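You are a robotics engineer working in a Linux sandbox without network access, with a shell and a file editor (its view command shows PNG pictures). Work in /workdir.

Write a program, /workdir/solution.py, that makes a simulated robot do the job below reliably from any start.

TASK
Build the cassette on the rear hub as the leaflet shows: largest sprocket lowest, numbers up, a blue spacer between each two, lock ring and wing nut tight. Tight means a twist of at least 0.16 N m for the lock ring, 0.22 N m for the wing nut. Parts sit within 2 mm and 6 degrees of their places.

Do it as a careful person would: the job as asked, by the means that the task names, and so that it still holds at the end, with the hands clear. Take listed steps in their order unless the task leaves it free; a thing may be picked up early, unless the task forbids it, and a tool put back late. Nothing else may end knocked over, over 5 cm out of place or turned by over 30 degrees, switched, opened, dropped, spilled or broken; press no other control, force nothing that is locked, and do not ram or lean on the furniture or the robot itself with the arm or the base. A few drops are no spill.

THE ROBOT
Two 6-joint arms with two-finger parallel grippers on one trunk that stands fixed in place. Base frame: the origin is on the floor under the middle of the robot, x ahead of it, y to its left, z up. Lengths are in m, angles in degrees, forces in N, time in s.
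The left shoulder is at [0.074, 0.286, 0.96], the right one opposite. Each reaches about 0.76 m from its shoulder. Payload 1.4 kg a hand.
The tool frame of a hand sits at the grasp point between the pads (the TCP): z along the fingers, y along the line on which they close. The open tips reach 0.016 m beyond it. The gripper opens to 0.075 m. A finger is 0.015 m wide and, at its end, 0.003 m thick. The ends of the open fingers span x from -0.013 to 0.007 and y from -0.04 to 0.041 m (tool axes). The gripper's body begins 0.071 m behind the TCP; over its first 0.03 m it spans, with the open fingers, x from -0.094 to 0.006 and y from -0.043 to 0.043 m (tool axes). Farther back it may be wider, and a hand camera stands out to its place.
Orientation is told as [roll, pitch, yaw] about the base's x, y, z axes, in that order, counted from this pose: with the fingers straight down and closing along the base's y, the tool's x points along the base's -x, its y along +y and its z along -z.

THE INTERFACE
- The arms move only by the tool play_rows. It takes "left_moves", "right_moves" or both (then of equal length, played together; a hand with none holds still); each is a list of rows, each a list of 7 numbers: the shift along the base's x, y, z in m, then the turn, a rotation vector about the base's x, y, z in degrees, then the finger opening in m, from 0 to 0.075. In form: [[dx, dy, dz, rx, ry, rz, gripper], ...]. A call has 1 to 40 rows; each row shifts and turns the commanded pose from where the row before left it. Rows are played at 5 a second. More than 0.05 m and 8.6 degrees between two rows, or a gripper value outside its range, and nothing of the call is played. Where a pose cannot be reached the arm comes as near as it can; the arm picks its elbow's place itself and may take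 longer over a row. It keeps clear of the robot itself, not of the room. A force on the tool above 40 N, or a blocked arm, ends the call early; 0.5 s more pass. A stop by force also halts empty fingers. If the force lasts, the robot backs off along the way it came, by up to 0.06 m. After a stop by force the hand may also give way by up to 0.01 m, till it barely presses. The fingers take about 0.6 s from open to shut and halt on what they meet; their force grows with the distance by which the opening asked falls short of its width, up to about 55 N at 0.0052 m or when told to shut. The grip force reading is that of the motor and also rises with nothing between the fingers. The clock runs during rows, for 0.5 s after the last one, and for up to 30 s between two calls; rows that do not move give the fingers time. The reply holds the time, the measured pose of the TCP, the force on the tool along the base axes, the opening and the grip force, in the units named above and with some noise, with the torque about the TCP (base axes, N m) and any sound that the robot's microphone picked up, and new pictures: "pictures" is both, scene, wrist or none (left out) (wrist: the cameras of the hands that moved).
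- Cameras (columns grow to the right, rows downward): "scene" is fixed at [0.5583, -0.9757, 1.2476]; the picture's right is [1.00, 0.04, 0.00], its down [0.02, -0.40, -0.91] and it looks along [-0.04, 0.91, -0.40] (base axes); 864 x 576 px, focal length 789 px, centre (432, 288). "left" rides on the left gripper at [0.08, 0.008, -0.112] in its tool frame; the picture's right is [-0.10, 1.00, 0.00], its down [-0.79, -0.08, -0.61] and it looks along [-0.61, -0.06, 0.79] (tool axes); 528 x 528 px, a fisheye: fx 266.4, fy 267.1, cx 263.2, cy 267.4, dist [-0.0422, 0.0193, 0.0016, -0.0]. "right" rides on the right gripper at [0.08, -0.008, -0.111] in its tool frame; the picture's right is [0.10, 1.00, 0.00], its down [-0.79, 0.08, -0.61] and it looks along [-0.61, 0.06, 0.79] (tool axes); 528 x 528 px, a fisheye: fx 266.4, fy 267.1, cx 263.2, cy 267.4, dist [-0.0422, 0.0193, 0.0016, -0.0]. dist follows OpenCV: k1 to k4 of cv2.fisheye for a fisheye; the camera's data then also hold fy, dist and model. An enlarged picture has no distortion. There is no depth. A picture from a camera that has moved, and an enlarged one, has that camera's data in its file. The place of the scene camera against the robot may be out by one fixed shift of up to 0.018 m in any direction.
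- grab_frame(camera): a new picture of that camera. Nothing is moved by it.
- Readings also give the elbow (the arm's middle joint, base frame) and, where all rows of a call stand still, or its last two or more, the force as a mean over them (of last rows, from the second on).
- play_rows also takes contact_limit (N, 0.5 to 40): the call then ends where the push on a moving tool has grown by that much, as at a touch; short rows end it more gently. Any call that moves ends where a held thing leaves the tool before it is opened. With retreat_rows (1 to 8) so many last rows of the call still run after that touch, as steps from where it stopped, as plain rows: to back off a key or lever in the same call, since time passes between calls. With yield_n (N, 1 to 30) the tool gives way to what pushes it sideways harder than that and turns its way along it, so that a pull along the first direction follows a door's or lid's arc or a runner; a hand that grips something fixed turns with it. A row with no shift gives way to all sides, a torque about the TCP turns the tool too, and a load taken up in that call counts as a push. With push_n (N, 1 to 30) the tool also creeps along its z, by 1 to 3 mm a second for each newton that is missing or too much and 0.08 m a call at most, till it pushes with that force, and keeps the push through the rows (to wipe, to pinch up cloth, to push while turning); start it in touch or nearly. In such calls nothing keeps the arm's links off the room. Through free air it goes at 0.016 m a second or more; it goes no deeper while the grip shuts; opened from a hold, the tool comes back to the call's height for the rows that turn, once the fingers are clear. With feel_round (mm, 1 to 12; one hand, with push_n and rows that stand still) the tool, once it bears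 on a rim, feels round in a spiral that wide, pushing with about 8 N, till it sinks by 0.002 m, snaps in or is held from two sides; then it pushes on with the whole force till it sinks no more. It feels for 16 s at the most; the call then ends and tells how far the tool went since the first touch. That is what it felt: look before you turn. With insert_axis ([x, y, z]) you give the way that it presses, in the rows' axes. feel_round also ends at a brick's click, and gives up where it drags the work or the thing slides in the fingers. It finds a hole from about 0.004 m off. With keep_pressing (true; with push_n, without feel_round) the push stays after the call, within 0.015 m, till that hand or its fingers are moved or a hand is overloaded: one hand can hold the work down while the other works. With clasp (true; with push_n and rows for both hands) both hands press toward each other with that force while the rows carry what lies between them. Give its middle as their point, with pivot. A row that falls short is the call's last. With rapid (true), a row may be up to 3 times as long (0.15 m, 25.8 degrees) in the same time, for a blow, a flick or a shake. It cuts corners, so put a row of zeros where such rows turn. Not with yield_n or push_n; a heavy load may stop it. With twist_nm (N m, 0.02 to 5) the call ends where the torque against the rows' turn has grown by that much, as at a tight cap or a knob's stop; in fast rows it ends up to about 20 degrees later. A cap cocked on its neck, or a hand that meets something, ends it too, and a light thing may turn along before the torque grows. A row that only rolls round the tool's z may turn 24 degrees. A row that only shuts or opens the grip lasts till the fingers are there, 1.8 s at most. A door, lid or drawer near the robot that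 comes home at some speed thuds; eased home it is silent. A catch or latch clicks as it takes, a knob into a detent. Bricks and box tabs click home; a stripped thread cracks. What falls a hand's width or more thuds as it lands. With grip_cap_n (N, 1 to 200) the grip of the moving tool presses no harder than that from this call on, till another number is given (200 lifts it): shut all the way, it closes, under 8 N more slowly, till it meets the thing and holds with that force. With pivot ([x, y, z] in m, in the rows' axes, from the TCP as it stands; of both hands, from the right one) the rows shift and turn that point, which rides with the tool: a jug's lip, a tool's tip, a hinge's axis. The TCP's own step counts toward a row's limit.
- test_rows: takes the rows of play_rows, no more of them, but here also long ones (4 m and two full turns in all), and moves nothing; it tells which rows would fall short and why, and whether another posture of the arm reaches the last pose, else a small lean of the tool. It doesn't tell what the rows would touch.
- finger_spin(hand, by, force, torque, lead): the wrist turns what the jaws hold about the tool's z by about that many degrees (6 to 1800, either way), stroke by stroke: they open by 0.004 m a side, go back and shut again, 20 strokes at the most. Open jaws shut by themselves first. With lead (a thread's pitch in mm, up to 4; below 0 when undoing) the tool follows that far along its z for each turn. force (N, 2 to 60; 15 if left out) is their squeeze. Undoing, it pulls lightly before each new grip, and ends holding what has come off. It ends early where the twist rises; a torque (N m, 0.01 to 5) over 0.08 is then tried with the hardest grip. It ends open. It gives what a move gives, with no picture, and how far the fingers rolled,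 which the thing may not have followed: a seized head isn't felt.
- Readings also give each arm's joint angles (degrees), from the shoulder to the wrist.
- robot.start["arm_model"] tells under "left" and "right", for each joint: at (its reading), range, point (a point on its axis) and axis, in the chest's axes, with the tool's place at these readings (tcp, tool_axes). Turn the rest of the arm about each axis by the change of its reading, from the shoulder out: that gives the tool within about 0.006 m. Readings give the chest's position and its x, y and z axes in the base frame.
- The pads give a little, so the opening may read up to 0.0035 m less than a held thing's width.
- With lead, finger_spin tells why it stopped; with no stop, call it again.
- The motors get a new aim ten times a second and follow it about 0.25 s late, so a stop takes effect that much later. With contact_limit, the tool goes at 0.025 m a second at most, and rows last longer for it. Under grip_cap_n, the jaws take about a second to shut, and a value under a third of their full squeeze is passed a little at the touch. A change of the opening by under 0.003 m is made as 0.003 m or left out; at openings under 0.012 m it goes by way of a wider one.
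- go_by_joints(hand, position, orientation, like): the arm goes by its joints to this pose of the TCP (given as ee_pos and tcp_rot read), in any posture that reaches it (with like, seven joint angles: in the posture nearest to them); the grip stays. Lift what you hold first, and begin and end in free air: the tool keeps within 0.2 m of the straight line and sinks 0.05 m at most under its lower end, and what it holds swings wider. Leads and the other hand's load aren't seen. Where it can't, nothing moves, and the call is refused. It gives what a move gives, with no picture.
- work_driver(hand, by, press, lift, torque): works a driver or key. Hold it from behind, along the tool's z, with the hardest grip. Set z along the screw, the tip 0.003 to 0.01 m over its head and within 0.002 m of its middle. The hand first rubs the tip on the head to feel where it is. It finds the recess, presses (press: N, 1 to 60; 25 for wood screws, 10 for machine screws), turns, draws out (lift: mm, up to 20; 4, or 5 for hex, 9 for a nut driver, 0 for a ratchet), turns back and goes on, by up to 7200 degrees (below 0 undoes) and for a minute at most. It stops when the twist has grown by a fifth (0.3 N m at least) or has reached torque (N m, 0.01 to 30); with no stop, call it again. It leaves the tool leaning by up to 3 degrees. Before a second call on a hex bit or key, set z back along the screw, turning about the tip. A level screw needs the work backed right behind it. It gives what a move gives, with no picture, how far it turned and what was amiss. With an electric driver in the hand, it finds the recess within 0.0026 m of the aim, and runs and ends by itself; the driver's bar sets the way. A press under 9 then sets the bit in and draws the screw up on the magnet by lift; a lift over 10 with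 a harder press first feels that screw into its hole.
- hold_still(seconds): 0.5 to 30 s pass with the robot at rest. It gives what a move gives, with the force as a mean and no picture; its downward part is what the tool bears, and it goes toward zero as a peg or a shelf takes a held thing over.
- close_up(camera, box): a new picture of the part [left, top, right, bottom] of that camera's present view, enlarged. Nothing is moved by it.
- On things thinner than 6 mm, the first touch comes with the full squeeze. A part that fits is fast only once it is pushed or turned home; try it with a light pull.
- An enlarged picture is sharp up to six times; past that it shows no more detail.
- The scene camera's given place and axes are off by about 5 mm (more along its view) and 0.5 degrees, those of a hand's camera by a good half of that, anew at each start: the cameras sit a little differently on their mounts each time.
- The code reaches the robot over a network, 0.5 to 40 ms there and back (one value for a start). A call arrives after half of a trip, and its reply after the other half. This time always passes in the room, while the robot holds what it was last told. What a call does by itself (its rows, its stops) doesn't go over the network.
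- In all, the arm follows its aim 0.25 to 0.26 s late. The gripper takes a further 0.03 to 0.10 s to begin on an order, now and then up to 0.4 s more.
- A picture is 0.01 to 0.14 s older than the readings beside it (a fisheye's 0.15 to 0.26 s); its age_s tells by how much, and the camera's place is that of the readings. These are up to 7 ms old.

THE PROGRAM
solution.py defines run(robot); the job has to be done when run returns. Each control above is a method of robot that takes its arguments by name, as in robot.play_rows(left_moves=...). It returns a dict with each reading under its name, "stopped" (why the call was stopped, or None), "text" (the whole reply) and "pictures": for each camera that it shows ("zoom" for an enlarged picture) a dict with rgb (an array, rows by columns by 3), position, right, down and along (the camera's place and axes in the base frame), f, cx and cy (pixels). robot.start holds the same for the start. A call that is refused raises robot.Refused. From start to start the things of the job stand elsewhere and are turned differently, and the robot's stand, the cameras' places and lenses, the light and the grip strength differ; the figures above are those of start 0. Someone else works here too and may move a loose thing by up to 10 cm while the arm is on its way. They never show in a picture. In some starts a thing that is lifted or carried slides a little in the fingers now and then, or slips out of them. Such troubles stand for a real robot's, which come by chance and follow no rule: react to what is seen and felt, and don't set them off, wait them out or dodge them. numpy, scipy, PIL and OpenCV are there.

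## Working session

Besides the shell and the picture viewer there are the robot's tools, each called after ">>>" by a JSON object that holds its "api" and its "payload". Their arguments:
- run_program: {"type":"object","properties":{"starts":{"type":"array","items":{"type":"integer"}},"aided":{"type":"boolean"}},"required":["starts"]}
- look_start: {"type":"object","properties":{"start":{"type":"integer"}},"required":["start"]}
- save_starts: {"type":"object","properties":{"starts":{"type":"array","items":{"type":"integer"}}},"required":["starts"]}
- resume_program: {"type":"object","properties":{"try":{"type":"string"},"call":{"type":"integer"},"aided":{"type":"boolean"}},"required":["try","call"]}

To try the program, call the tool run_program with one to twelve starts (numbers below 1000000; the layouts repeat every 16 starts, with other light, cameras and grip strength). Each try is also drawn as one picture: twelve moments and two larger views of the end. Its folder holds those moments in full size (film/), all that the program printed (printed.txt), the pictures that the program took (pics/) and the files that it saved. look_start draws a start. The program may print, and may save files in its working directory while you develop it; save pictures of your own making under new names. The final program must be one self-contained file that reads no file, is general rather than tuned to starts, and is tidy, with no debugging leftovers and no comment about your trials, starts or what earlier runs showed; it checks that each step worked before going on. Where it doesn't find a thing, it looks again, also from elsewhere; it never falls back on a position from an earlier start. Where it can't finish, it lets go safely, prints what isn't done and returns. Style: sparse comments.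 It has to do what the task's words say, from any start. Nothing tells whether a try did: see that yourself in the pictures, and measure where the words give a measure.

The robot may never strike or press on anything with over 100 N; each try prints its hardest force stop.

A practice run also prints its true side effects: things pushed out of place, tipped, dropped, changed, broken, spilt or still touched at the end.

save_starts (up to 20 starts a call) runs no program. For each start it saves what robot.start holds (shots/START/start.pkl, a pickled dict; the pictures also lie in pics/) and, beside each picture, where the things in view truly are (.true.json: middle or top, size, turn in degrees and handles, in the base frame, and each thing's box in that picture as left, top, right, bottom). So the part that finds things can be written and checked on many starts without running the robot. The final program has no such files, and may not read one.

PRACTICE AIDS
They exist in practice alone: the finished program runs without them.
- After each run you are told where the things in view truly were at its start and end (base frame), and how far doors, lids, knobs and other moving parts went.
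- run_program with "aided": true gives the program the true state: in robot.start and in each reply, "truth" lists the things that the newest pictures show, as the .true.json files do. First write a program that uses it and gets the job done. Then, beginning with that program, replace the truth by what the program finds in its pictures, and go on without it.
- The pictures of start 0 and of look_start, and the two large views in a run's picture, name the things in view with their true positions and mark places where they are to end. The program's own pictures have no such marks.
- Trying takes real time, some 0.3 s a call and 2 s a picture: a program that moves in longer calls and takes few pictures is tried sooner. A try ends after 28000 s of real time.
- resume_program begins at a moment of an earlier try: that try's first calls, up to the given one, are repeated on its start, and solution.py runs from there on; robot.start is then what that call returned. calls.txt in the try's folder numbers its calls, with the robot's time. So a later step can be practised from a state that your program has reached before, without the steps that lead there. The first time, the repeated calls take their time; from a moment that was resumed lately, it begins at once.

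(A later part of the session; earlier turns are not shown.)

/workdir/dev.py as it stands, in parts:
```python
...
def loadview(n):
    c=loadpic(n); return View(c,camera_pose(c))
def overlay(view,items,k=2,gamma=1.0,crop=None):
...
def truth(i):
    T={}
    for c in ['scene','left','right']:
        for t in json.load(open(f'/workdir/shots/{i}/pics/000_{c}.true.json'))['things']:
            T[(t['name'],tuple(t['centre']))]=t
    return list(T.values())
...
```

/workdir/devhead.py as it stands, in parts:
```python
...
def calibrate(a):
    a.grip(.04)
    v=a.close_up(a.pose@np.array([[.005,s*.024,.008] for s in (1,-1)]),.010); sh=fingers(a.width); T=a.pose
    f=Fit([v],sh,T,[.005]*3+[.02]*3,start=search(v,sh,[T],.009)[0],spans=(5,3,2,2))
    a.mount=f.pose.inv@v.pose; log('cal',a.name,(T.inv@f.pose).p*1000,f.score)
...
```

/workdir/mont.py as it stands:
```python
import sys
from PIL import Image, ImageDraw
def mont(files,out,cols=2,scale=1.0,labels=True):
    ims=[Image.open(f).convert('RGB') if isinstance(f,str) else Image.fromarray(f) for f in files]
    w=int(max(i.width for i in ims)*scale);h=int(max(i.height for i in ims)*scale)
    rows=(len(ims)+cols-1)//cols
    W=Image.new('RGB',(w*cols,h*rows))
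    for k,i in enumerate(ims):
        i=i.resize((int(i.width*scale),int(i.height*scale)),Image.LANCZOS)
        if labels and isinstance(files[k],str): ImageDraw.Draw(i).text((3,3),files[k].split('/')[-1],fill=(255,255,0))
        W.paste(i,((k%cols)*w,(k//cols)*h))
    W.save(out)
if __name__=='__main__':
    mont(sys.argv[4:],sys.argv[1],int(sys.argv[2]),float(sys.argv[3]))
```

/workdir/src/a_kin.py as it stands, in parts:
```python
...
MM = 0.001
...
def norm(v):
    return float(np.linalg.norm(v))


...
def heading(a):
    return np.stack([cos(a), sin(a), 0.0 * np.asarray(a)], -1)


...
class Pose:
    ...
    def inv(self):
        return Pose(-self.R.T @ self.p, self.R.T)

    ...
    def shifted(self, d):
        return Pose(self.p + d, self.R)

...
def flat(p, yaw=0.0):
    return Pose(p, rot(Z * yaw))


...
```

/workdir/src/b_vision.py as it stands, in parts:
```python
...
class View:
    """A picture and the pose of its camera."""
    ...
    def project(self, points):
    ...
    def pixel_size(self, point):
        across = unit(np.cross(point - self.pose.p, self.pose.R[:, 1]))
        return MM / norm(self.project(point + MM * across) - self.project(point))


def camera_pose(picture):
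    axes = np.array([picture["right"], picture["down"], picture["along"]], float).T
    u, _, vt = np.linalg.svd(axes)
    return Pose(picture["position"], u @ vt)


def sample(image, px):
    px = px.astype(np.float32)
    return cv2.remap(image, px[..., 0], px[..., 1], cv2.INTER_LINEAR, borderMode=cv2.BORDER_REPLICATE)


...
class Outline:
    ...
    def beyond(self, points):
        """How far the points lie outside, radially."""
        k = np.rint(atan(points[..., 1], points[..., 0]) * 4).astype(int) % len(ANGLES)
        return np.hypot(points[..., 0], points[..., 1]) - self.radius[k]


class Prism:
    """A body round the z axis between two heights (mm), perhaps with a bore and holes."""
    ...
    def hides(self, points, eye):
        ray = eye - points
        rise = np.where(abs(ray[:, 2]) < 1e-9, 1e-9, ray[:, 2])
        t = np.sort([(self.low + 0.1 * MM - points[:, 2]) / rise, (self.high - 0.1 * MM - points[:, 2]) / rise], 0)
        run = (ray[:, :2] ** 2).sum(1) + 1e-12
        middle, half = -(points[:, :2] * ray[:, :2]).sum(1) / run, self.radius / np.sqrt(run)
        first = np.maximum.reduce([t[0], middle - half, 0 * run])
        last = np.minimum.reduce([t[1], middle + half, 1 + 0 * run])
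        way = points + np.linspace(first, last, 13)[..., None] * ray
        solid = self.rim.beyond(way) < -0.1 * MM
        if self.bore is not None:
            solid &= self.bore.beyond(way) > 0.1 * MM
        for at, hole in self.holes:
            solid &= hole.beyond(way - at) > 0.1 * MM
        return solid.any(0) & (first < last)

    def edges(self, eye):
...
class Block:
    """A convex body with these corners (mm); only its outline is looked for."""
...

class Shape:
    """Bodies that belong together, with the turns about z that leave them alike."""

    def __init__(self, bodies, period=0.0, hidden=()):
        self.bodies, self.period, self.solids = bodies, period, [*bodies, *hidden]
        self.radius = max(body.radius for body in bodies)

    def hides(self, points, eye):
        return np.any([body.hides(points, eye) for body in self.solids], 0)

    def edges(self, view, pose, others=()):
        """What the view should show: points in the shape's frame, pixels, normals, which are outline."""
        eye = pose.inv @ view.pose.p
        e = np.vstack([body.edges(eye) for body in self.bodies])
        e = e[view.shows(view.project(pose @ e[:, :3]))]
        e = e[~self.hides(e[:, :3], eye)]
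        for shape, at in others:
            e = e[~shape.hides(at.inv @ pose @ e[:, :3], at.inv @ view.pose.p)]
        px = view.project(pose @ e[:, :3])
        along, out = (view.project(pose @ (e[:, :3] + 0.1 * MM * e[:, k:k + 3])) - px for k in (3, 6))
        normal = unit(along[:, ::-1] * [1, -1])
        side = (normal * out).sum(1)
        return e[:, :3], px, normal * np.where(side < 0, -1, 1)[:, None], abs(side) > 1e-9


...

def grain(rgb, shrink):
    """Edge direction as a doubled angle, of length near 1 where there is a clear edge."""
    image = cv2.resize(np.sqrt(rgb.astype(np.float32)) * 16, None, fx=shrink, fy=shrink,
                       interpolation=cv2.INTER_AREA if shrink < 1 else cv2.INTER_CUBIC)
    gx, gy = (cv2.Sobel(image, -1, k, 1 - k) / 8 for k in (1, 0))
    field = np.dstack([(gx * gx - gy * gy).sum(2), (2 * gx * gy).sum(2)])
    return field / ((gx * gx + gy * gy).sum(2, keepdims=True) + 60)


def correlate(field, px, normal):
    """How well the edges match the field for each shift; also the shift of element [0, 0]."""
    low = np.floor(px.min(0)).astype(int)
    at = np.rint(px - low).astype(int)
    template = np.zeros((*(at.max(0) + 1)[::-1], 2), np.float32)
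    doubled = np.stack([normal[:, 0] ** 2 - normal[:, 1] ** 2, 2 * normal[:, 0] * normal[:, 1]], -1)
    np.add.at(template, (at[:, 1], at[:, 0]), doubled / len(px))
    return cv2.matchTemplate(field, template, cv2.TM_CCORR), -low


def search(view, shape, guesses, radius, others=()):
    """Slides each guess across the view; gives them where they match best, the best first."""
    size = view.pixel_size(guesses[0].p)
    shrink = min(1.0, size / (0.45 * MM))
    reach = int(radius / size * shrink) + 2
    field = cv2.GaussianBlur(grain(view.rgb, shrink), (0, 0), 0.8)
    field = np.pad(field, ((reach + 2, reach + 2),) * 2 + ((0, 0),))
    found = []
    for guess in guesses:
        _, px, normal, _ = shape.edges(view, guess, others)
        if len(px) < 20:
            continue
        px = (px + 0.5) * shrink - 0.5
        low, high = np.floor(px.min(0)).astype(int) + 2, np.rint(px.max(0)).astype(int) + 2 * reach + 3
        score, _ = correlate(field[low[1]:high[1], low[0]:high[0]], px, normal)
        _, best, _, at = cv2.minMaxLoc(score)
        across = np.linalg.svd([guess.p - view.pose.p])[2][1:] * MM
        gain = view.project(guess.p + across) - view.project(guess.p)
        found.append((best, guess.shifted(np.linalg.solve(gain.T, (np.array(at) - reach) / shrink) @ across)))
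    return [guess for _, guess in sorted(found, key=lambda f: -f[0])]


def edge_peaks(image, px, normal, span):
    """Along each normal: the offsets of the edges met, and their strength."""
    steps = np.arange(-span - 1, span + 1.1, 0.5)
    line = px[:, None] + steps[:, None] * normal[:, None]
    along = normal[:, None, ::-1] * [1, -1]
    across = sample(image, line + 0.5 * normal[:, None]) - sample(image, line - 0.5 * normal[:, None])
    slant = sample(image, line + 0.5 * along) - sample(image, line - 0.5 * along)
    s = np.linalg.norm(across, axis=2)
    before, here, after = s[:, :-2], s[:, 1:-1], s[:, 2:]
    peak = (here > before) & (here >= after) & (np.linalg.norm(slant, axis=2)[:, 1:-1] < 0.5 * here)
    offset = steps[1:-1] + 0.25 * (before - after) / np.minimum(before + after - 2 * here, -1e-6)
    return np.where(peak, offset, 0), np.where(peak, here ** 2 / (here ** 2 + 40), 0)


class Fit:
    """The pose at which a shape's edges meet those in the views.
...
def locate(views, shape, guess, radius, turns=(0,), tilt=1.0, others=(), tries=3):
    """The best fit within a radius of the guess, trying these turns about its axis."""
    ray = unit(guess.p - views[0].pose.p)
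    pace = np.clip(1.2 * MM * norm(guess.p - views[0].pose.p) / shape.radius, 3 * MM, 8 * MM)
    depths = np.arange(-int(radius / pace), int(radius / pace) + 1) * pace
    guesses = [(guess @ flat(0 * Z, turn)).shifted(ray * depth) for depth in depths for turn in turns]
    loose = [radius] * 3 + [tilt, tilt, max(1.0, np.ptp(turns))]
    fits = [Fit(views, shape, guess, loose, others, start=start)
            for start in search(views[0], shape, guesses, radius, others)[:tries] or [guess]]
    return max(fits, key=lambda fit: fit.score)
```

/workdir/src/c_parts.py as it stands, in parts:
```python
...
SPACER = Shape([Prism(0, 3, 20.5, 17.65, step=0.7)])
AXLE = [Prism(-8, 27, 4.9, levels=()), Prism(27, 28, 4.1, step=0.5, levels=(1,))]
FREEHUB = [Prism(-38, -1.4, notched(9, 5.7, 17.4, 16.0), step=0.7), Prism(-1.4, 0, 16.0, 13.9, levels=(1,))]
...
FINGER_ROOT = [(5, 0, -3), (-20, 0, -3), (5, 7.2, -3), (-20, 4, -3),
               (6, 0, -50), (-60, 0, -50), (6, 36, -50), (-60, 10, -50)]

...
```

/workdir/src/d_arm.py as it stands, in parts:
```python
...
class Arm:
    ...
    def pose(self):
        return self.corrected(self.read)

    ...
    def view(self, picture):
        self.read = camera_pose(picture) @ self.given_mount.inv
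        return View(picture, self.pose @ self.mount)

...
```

View /tmp/m.png

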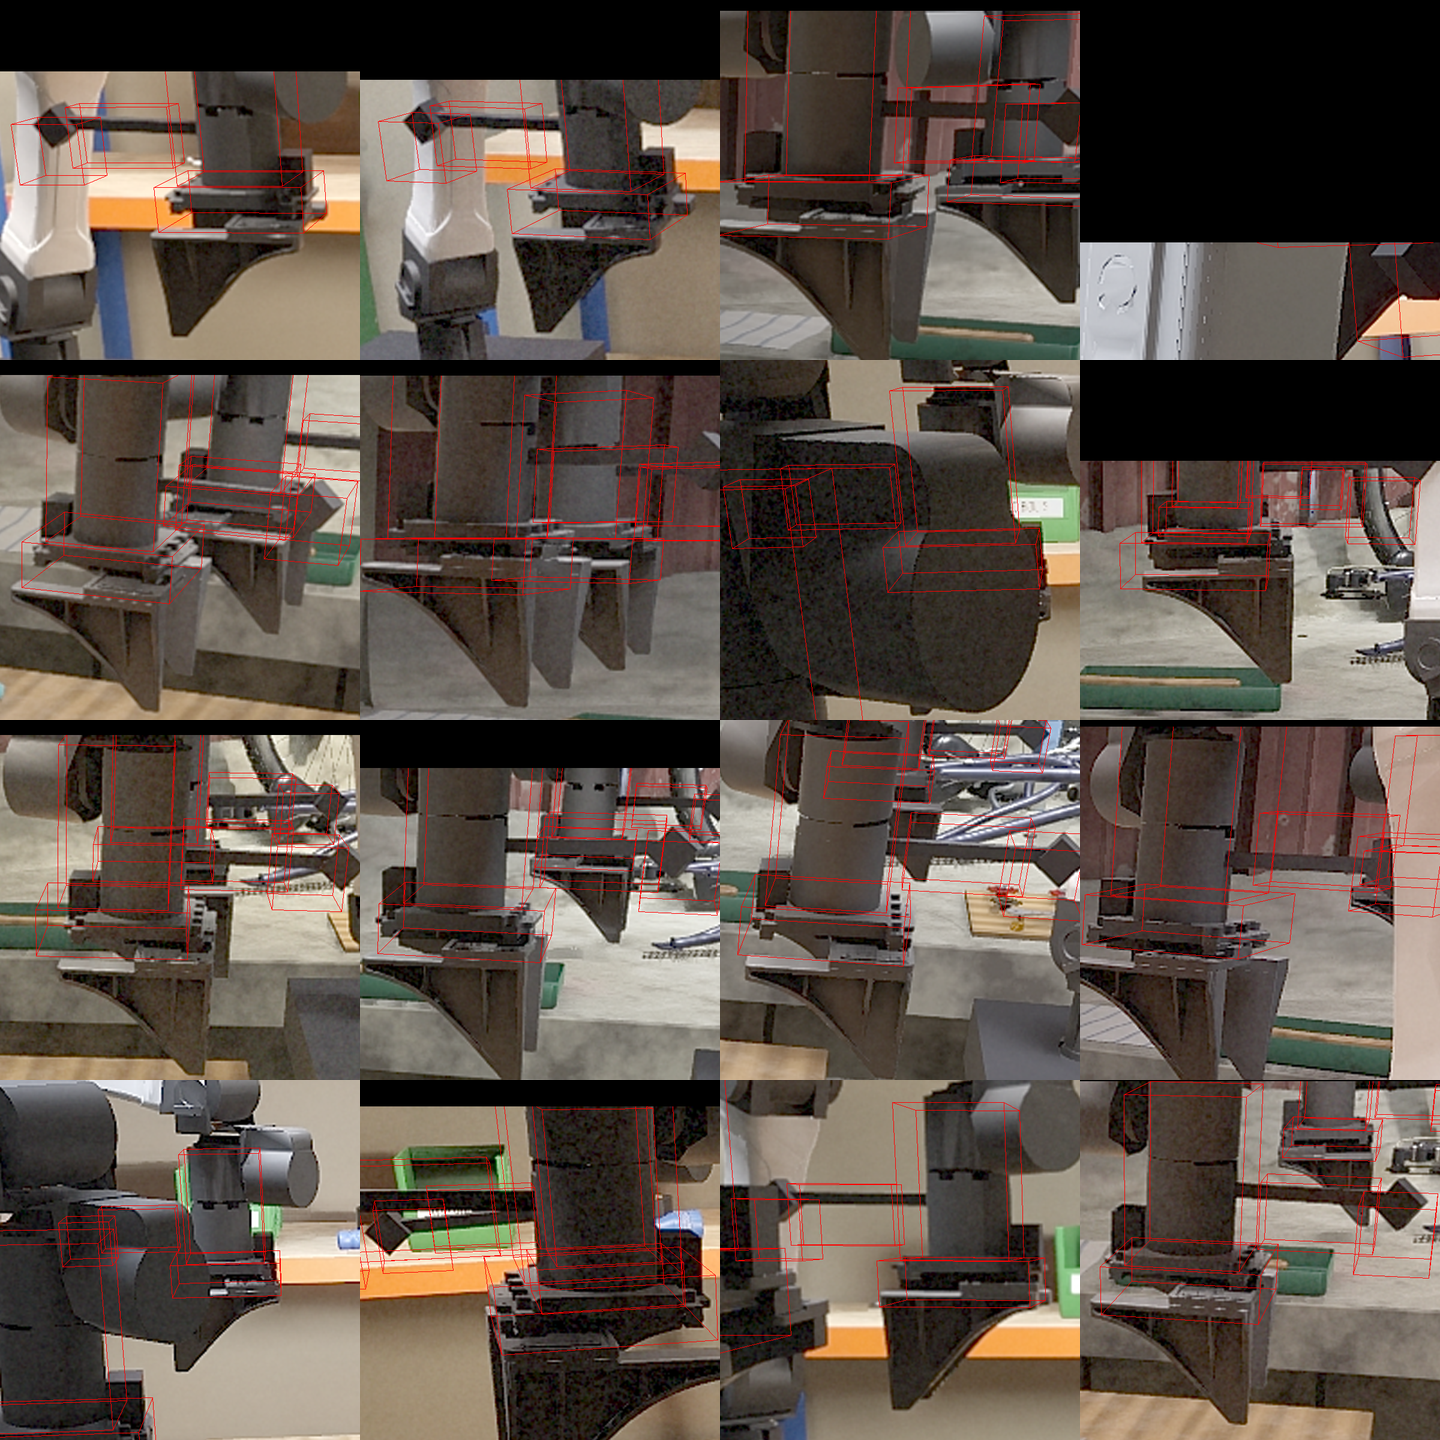

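```bash
cd /workdir && python3 - <<'E'
import re
s=open('src/b_vision.py').read()
s=s.replace('''        for at, hole in self.holes:
            solid &= hole.beyond(way - at) > 0.1 * MM
        return solid.any(0) & (first < last)
''','''        return solid.any(0) & (first < last)
''')
s=s.replace('''class Shape:
    """Bodies that belong together''','''class Placed:
    """A body at a pose within a shape."""

    def __init__(self, body, pose):
        self.body, self.pose, self.back, self.radius = body, pose, pose.inv, body.radius

    def hides(self, points, eye):
        return self.body.hides(self.back @ points, self.back @ eye)

    def edges(self, eye):
        e = self.body.edges(self.back @ eye)
        return np.hstack([self.pose @ e[:, :3], e[:, 3:6] @ self.pose.R.T, e[:, 6:] @ self.pose.R.T])


class Shape:
    """Bodies that belong together''')
s=s.replace('''        return np.any([body.hides(points, eye) for body in self.solids], 0)
''','''        hidden = np.zeros(len(points), bool)
        for body in self.solids:
            hidden[~hidden] = body.hides(points[~hidden], eye)
        return hidden
''')
s=s.replace('''def camera_pose(picture):''','''def overhead(view, centre, half, pixel=0.7 * MM):
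    """The view as a camera in the same place would give it, looking straight down."""
    offsets = np.arange(-half, half, pixel)
    px = view.project(centre + offsets[None, :, None] * X - offsets[:, None, None] * Y)
    foot = (view.pose.p - centre) / pixel
    return View({"rgb": sample(view.rgb, px), "f": foot[2], "cx": half / pixel + foot[0], "cy": half / pixel - foot[1]},
                Pose(view.pose.p, np.diag([1.0, -1.0, -1.0])))


def camera_pose(picture):''')
a=s.index('def search(');b=s.index('def edge_peaks')
s=s[:a]+'''def summits(score, count, apart):
    """The highest points of a map, as (value, pixel)."""
    score = score.copy()
    for _ in range(count):
        _, best, _, at = cv2.minMaxLoc(score)
        cv2.circle(score, at, int(apart), -1, -1)
        yield best, np.array(at)


def search(view, shape, guesses, radius, others=(), count=1):
    """Slides each guess across the view; gives (match, pose) where they match best, the best first."""
    size = view.pixel_size(guesses[0].p)
    shrink = min(1.0, size / (0.45 * MM))
    reach, field = int(radius / size * shrink) + 2, view.grain(shrink)
    field = np.pad(field, ((reach + 2, reach + 2),) * 2 + ((0, 0),))
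    found = []
    for guess in guesses:
        _, px, normal, _ = shape.edges(view, guess, others)
        if len(px) < 20:
            continue
        px = (px + 0.5) * shrink - 0.5
        low, high = np.floor(px.min(0)).astype(int) + 2, np.rint(px.max(0)).astype(int) + 2 * reach + 3
        score = correlate(field[low[1]:high[1], low[0]:high[0]], px, normal)
        across = view.pose.R.T[:2] * MM
        gain = view.project(guess.p + across) - view.project(guess.p)
        for best, at in summits(score, count, shape.radius / size * shrink):
            found.append((best, guess.shifted(np.linalg.solve(gain.T, (at - reach) / shrink) @ across)))
    return sorted(found, key=lambda f: -f[0])


'''+s[b:]
a=s.index('def grain(');b=s.index('def correlate')
s=s[:a]+s[b:]
s=s.replace('''"""How well the edges match the field for each shift; also the shift of element [0, 0]."""''','''"""How well the edges match the field, for each shift."""''').replace("cv2.TM_CCORR), -low","cv2.TM_CCORR)")
s=s.replace('''        return MM / norm(self.project(point + MM * across) - self.project(point))
''','''        return MM / norm(self.project(point + MM * across) - self.project(point))

    def grain(self, shrink):
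        """Edge direction as a doubled angle, of length near 1 where there is a clear edge."""
        image = cv2.resize(np.sqrt(self.rgb.astype(np.float32)) * 16, None, fx=shrink, fy=shrink,
                           interpolation=cv2.INTER_AREA)
        gx, gy = (cv2.Sobel(image, -1, k, 1 - k) / 8 for k in (1, 0))
        field = np.dstack([(gx * gx - gy * gy).sum(2), (2 * gx * gy).sum(2)])
        return cv2.GaussianBlur(field / ((gx * gx + gy * gy).sum(2, keepdims=True) + 60), (0, 0), 0.8)
''')
s=s.replace('''    fits = [Fit(views, shape, guess, loose, others, start=start)
            for start in search(views[0], shape, guesses, radius, others)[:tries] or [guess]]''','''    fits = [Fit(views, shape, guess, loose, others, start=start)
            for _, start in search(views[0], shape, guesses, radius, others)[:tries] or [(0, guess)]]''')
open('src/b_vision.py','w').write(s)
s=open('src/c_parts.py').read()
s=s.replace('''AXLE = [''','''LOCK_RING = Shape([Prism(0, 10, 19.8, 10.0, step=0.7), Prism(-5, 0, 14.0, 10.0, levels=(0,))])
SLEEVE = Shape([Prism(0, 25.5, 8.25, 5.5, step=0.5)])
WASHER = Shape([Prism(0, 2, 10.75, 5.5, step=0.5)])
WING = [(8, 1.5), (16, 4), (23.5, 17), (22.5, 21), (17, 22), (8, 11.5)]
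WING_NUT = Shape([Prism(0, 11.5, 9.0, 5.25, step=0.5),
                  *(Block([(s * r, y, z) for r, z in WING for y in (-2, 2)]) for s in (1, -1))], 180)
AXLE = [''')
s=s.replace("(6, 36, -50), (-60, 10, -50)","(6, 22, -50), (-60, 8, -50)")
open('src/c_parts.py','w').write(s)
E
sed -i 's/start=search(v,sh,\[T\],.009)\[0\]/start=search(v,sh,[T],.009)[0][1]/' devhead.py
cat > /tmp/f.py <<'E'
from dev import *
R='runs/007_start4/'
ims=[]
for n,sh,p,turns in (('lock',LOCK_RING,(.291,-.104,.7535),(0,)),('sleeve',SLEEVE,(.284,-.166,.749),(0,)),('washer',WASHER,(.272,.034,.7625),(0,)),('wing',WING_NUT,(.286,-.236,.749),np.arange(0,180,6))):
    for suf in ('','_side'):
        v=loadview(R+n+suf); t=time.time()
        f=locate([v],sh,flat(p),.014,turns,3)
        print(n+suf,f.pose.p*1000,'yaw %.1f'%f.pose.yaw,'tilt %.1f score %.2f swell %.2f'%(f.pose.tilt,f.score,f.swell),'%.1fs'%(time.time()-t))
        ims.append(overlay(v,[(sh,f.pose)],3,.7,480))
mont(ims,'/tmp/m.png',4,.9)
E
PYTHONPATH=. python3 /tmp/f.py
```

```text
Traceback (most recent call last):
  File "/tmp/f.py", line 1, in <module>
    from dev import *
  File "/workdir/dev.py", line 3, in <module>
    import numpy as np, cv2
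ModuleNotFoundError: No module named 'cv2'
```

View /tmp/m.png

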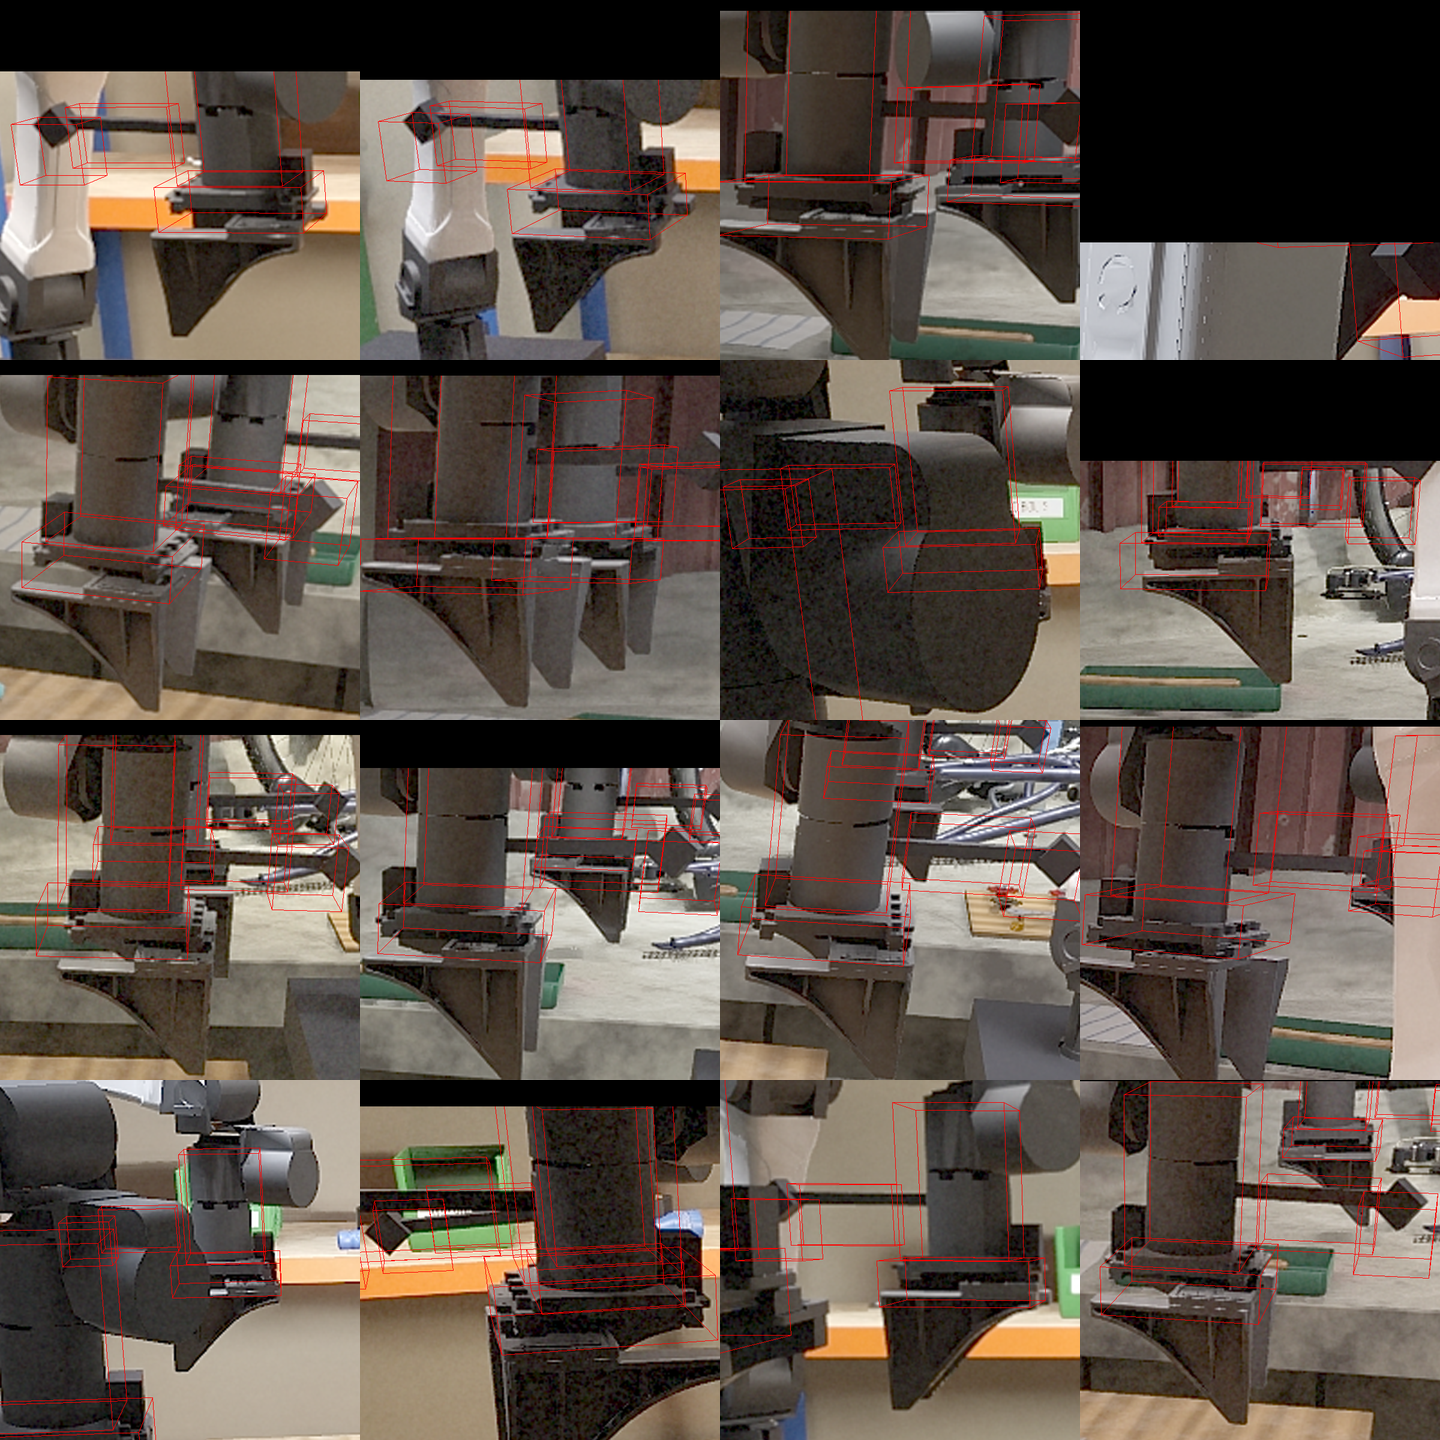

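```bash
cd /workdir && echo $PYTHONPATH; rm /tmp/m.png; python3 - < /tmp/f.py
```

```text
lock [ 292.29 -100.22  760.8 ] yaw 0.0 tilt 2.2 score 0.49 swell 0.08 0.1s
lock_side [ 291.08 -103.1   756.73] yaw 0.0 tilt 1.5 score 0.56 swell -0.14 0.1s
sleeve [ 282.24 -164.95  755.74] yaw 0.0 tilt 0.6 score 0.85 swell -0.02 0.1s
sleeve_side [ 281.47 -164.61  751.4 ] yaw -0.0 tilt 1.3 score 0.76 swell 0.21 0.1s
washer [271.46  38.94 766.18] yaw 0.0 tilt 0.8 score 0.75 swell -1.41 0.1s
washer_side [271.15  39.62 765.18] yaw 0.0 tilt 1.5 score 0.74 swell -0.67 0.1s
wing [ 284.41 -235.05  757.6 ] yaw 3.2 tilt 1.8 score 0.79 swell -0.81 0.3s
wing_side [ 284.06 -237.58  752.48] yaw -0.5 tilt 1.5 score 0.51 swell 1.17 0.3s
```

View /tmp/m.png

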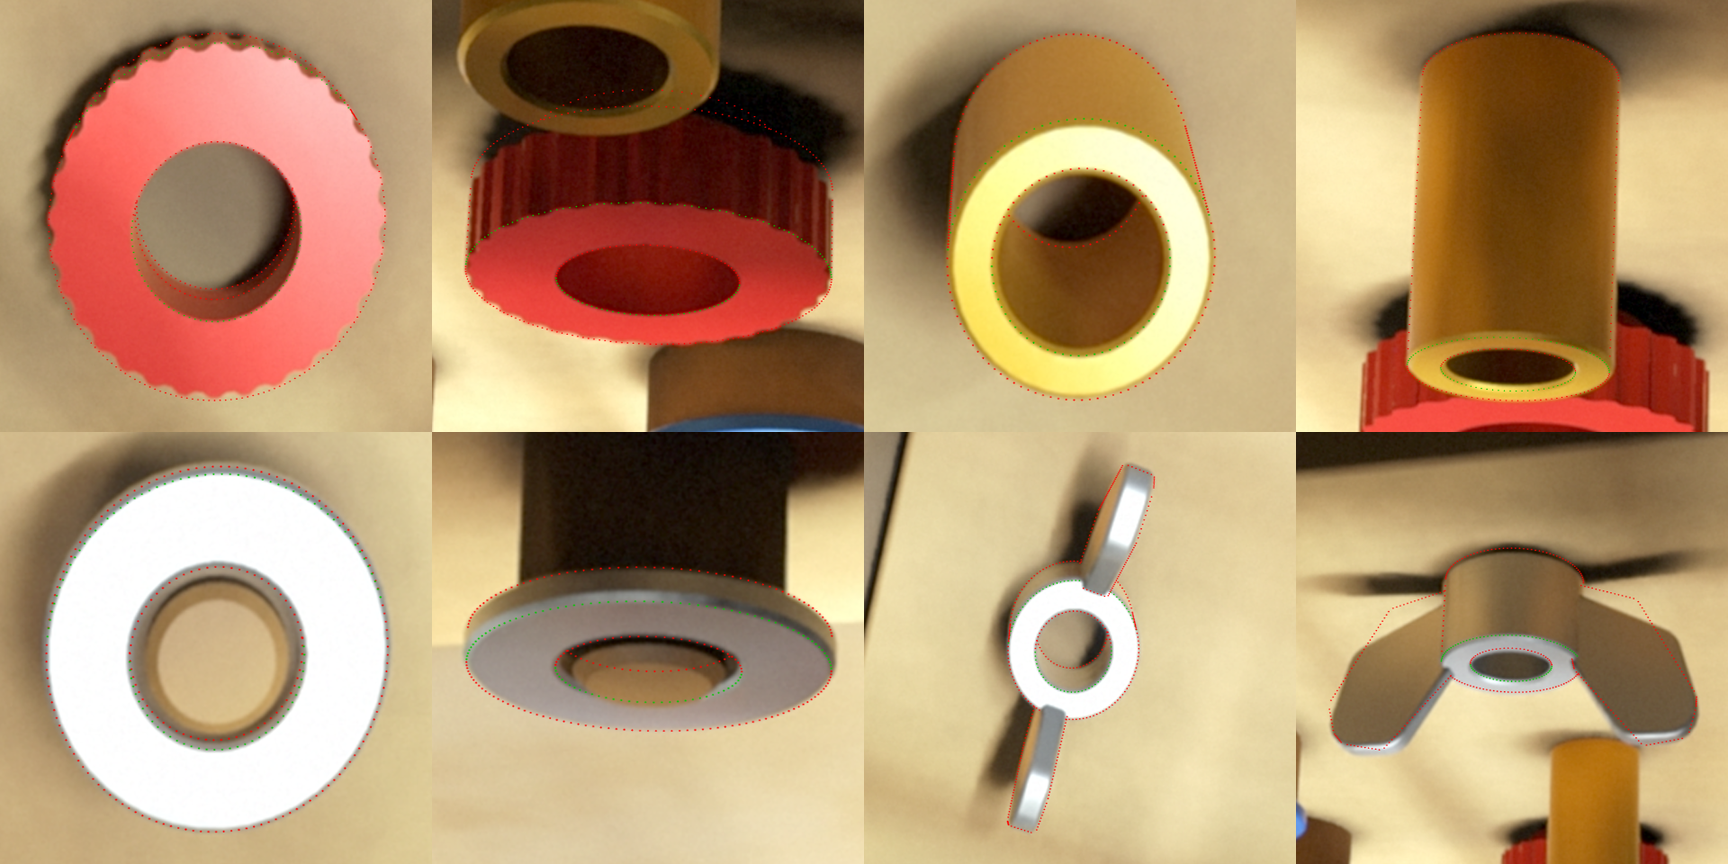

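```bash
cd /workdir && cat > /tmp/f.py <<'E'
from dev import *
R='runs/007_start4/'
ims=[]
v=loadview(R+'wing_side'); body=Shape([WING_NUT.bodies[0]],hidden=WING_NUT.bodies[1:])
f=Fit([v],body,flat(np.array([284.06,-237.58,752.48])*MM,1.5),[.004]*3+[2,2,.1]); print(f.pose.p*1000,f.score,f.swell)
P=f.pose; s=np.sign((P.inv@v.pose.p)[1])
g=np.arange(-30,30,1/14.); h=np.arange(28,-4,-1/14.)
im=sample(v.rgb,v.project(P@((g[None,:,None]*X+h[:,None,None]*Z+s*2*Y)*MM))).copy()
for k in range(-30,31,5): cv2.line(im,(int((k+30)*14),0),(int((k+30)*14),999),(255,0,0) if k==0 else (0,0,255),1)
for k in range(0,28,5): cv2.line(im,(0,int((28-k)*14)),(999,int((28-k)*14)),(255,0,0) if k==0 else (0,0,255),1)
ims.append(im)
v=loadview(R+'lock'); P=flat(np.array([292.29,-100.22,760.8])*MM); P=Fit([v],LOCK_RING,P,[.004]*3+[3,3,.1]).pose
a=np.arange(0,360,.4); r=np.arange(22,17,-.05)
im=sample(v.rgb,v.project(P@((heading(a)[None]*r[:,None,None]+10*Z)*MM))); ims.append(im)
red=(im[...,0].astype(float)-im[...,1])>60; prof=17+red.sum(0)*.05
F=abs(np.fft.rfft(prof-prof.mean())); print(np.argsort(-F)[:5],np.percentile(prof,[5,25,50,75,95]))
for hh in (7,7.5,8,8.5):
  for tot in (12,13,14,15):
    sh=Shape([Prism(0,hh,19.7,10,step=.7),Prism(hh-tot,0,14,10,levels=(0,))]); o=[]
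    for n in ('lock','lock_side'):
        v=loadview(R+n); f=locate([v],sh,flat((.291,-.102,.759)),.006,(0,),3); o.append('%.2f %s'%(f.score,f.pose.p*1000))
    print(hh,tot,o)
mont(ims,'/tmp/m.png',1,1)
E
python3 - < /tmp/f.py
```

```text
[ 284.36 -236.29  752.32] 0.7331838565022423 -0.17414631719643217
[ 1 30 29  3 33] [19.1  19.45 19.7  19.9  20.25]
7 12 ['0.56 [ 292.01 -100.74  764.34]', '0.53 [ 290.92 -103.57  759.87]']
7 13 ['0.50 [ 292.1  -100.64  764.26]', '0.52 [ 290.91 -103.6   759.89]']
7 14 ['0.47 [ 292.23 -100.49  764.01]', '0.51 [ 290.92 -103.59  759.89]']
7 15 ['0.51 [ 292.13 -100.78  764.25]', '0.50 [ 290.91 -103.61  759.9 ]']
7.5 12 ['0.59 [ 292.02 -100.73  763.79]', '0.56 [ 290.91 -103.62  759.4 ]']
7.5 13 ['0.53 [ 292.1  -100.63  763.72]', '0.53 [ 290.91 -103.67  759.43]']
7.5 14 ['0.47 [ 292.23 -100.48  763.49]', '0.54 [ 290.92 -103.63  759.42]']
7.5 15 ['0.41 [ 292.36 -100.5   763.26]', '0.53 [ 290.91 -103.65  759.43]']
8 12 ['0.57 [ 292.02 -100.7   763.26]', '0.58 [ 290.95 -103.54  758.87]']
8 13 ['0.56 [ 292.12 -100.61  763.18]', '0.58 [ 290.94 -103.54  758.87]']
8 14 ['0.55 [ 292.23 -100.57  763.09]', '0.56 [ 290.94 -103.53  758.88]']
8 15 ['0.50 [ 292.08 -100.69  763.26]', '0.56 [ 290.94 -103.53  758.88]']
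8.5 12 ['0.56 [ 292.   -100.69  762.79]', '0.64 [ 290.96 -103.55  758.38]']
8.5 13 ['0.57 [ 292.1  -100.6   762.75]', '0.63 [ 290.96 -103.5   758.36]']
8.5 14 ['0.55 [ 292.23 -100.52  762.62]', '0.62 [ 290.96 -103.51  758.38]']
8.5 15 ['0.48 [ 292.08 -100.63  762.73]', '0.59 [ 290.96 -103.52  758.38]']
```

View /tmp/m.png

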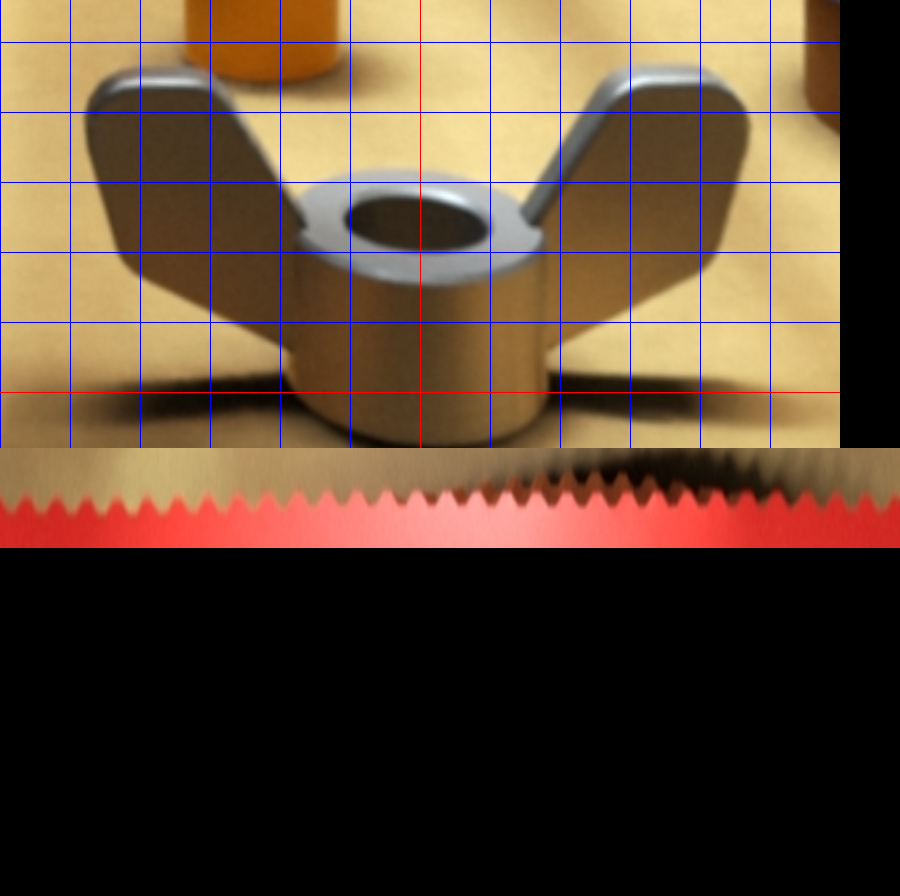

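```bash
cd /workdir && ls runs/013_start0/pics | head -8; head -c 1500 runs/013_start0/calls.txt; du -sh runs/013_start0 runs; python3 - <<'E'
from dev import *
import json
for i in range(16):
    T=truth(i); h=[t for t in T if 'hub' in t['name']][0]
    P=np.array([t['centre'] for t in T]); print(i,h['centre'][:2],P.min(0)[:2],P.max(0)[:2],len(T))
E
```

```text
000_left.json
000_left.png
000_right.json
000_right.png
000_scene.json
000_scene.png
004_zoom.json
004_zoom.png
1 2.4 s play_rows
2 3.5 s play_rows
3 4.2 s play_rows
4 4.2 s close_up
5 7.0 s play_rows
6 7.7 s play_rows
7 7.8 s close_up
8 9.4 s play_rows
9 12.3 s play_rows
10 13.9 s play_rows
11 14.6 s play_rows
12 15.3 s play_rows
13 15.3 s close_up
14 16.7 s play_rows
15 17.4 s play_rows
16 17.4 s close_up
17 18.3 s play_rows
18 20.5 s play_rows
19 22.6 s play_rows
20 24.7 s play_rows
21 26.8 s play_rows
22 27.6 s play_rows
23 27.6 s close_up
24 29.2 s play_rows
25 30.1 s play_rows
26 30.8 s play_rows
27 31.6 s play_rows
28 31.6 s close_up
29 33.5 s play_rows
30 36.2 s play_rows
31 37.3 s play_rows
32 38.0 s play_rows
33 38.1 s close_up
34 38.1 s close_up
35 39.0 s play_rows
36 41.1 s play_rows
37 43.2 s play_rows
38 45.4 s play_rows
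39 46.9 s play_rows
40 48.2 s play_rows
41 48.9 s play_rows
42 49.6 s play_rows
43 49.6 s close_up
44 49.6 s close_up
45 51.8 s play_rows
46 52.5 s play_rows
47 52.5 s close_up
48 52.5 s close_up
49 54.4 s play_rows
50 55.2 s play_rows
51 55.9 s play_rows
52 55.9 s close_up
53 55.9 s close_up
54 57.2 s play_rows
55 58.1 s play_rows
56 58.9 s play_rows
57 58.9 s close_up
58 60.2 s play_rows
59 61.4 s play_rows
60 62.1 s play_rows
61 62.8 s play_rows
62 62.8 s close_up
63 62.9 s close_up
18M	runs/013_start0
396M	runs
0 [0.544, 0.0] [ 0.39 -0.37] [0.66 0.35] 16
1 [0.54, 0.05] [ 0.39 -0.32] [0.63 0.43] 16
2 [0.49, 0.2] [ 0.34 -0.17] [0.59 0.54] 16
3 [0.49, 0.15] [ 0.36 -0.23] [0.59 0.48] 16
4 [0.44, 0.15] [ 0.29 -0.22] [0.53 0.48] 16
5 [0.438, 0.152] [ 0.29 -0.22] [0.57 0.5 ] 16
6 [0.575, 0.15] [ 0.4  -0.22] [0.65 0.49] 16
7 [0.39, 0.15] [ 0.24 -0.22] [0.51 0.52] 16
8 [0.44, 0.15] [ 0.28 -0.22] [0.52 0.5 ] 16
9 [0.49, 0.1] [ 0.35 -0.26] [0.59 0.46] 16
10 [0.54, 0.05] [ 0.38 -0.32] [0.61 0.38] 16
11 [0.49, 0.1] [ 0.33 -0.26] [0.58 0.43] 16
12 [0.54, 0.05] [ 0.39 -0.32] [0.62 0.41] 16
13 [0.49, 0.05] [ 0.35 -0.32] [0.61 0.39] 16
14 [0.537, 0.052] [ 0.39 -0.32] [0.62 0.39] 16
15 [0.49, 0.2] [ 0.34 -0.17] [0.57 0.53] 16
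```

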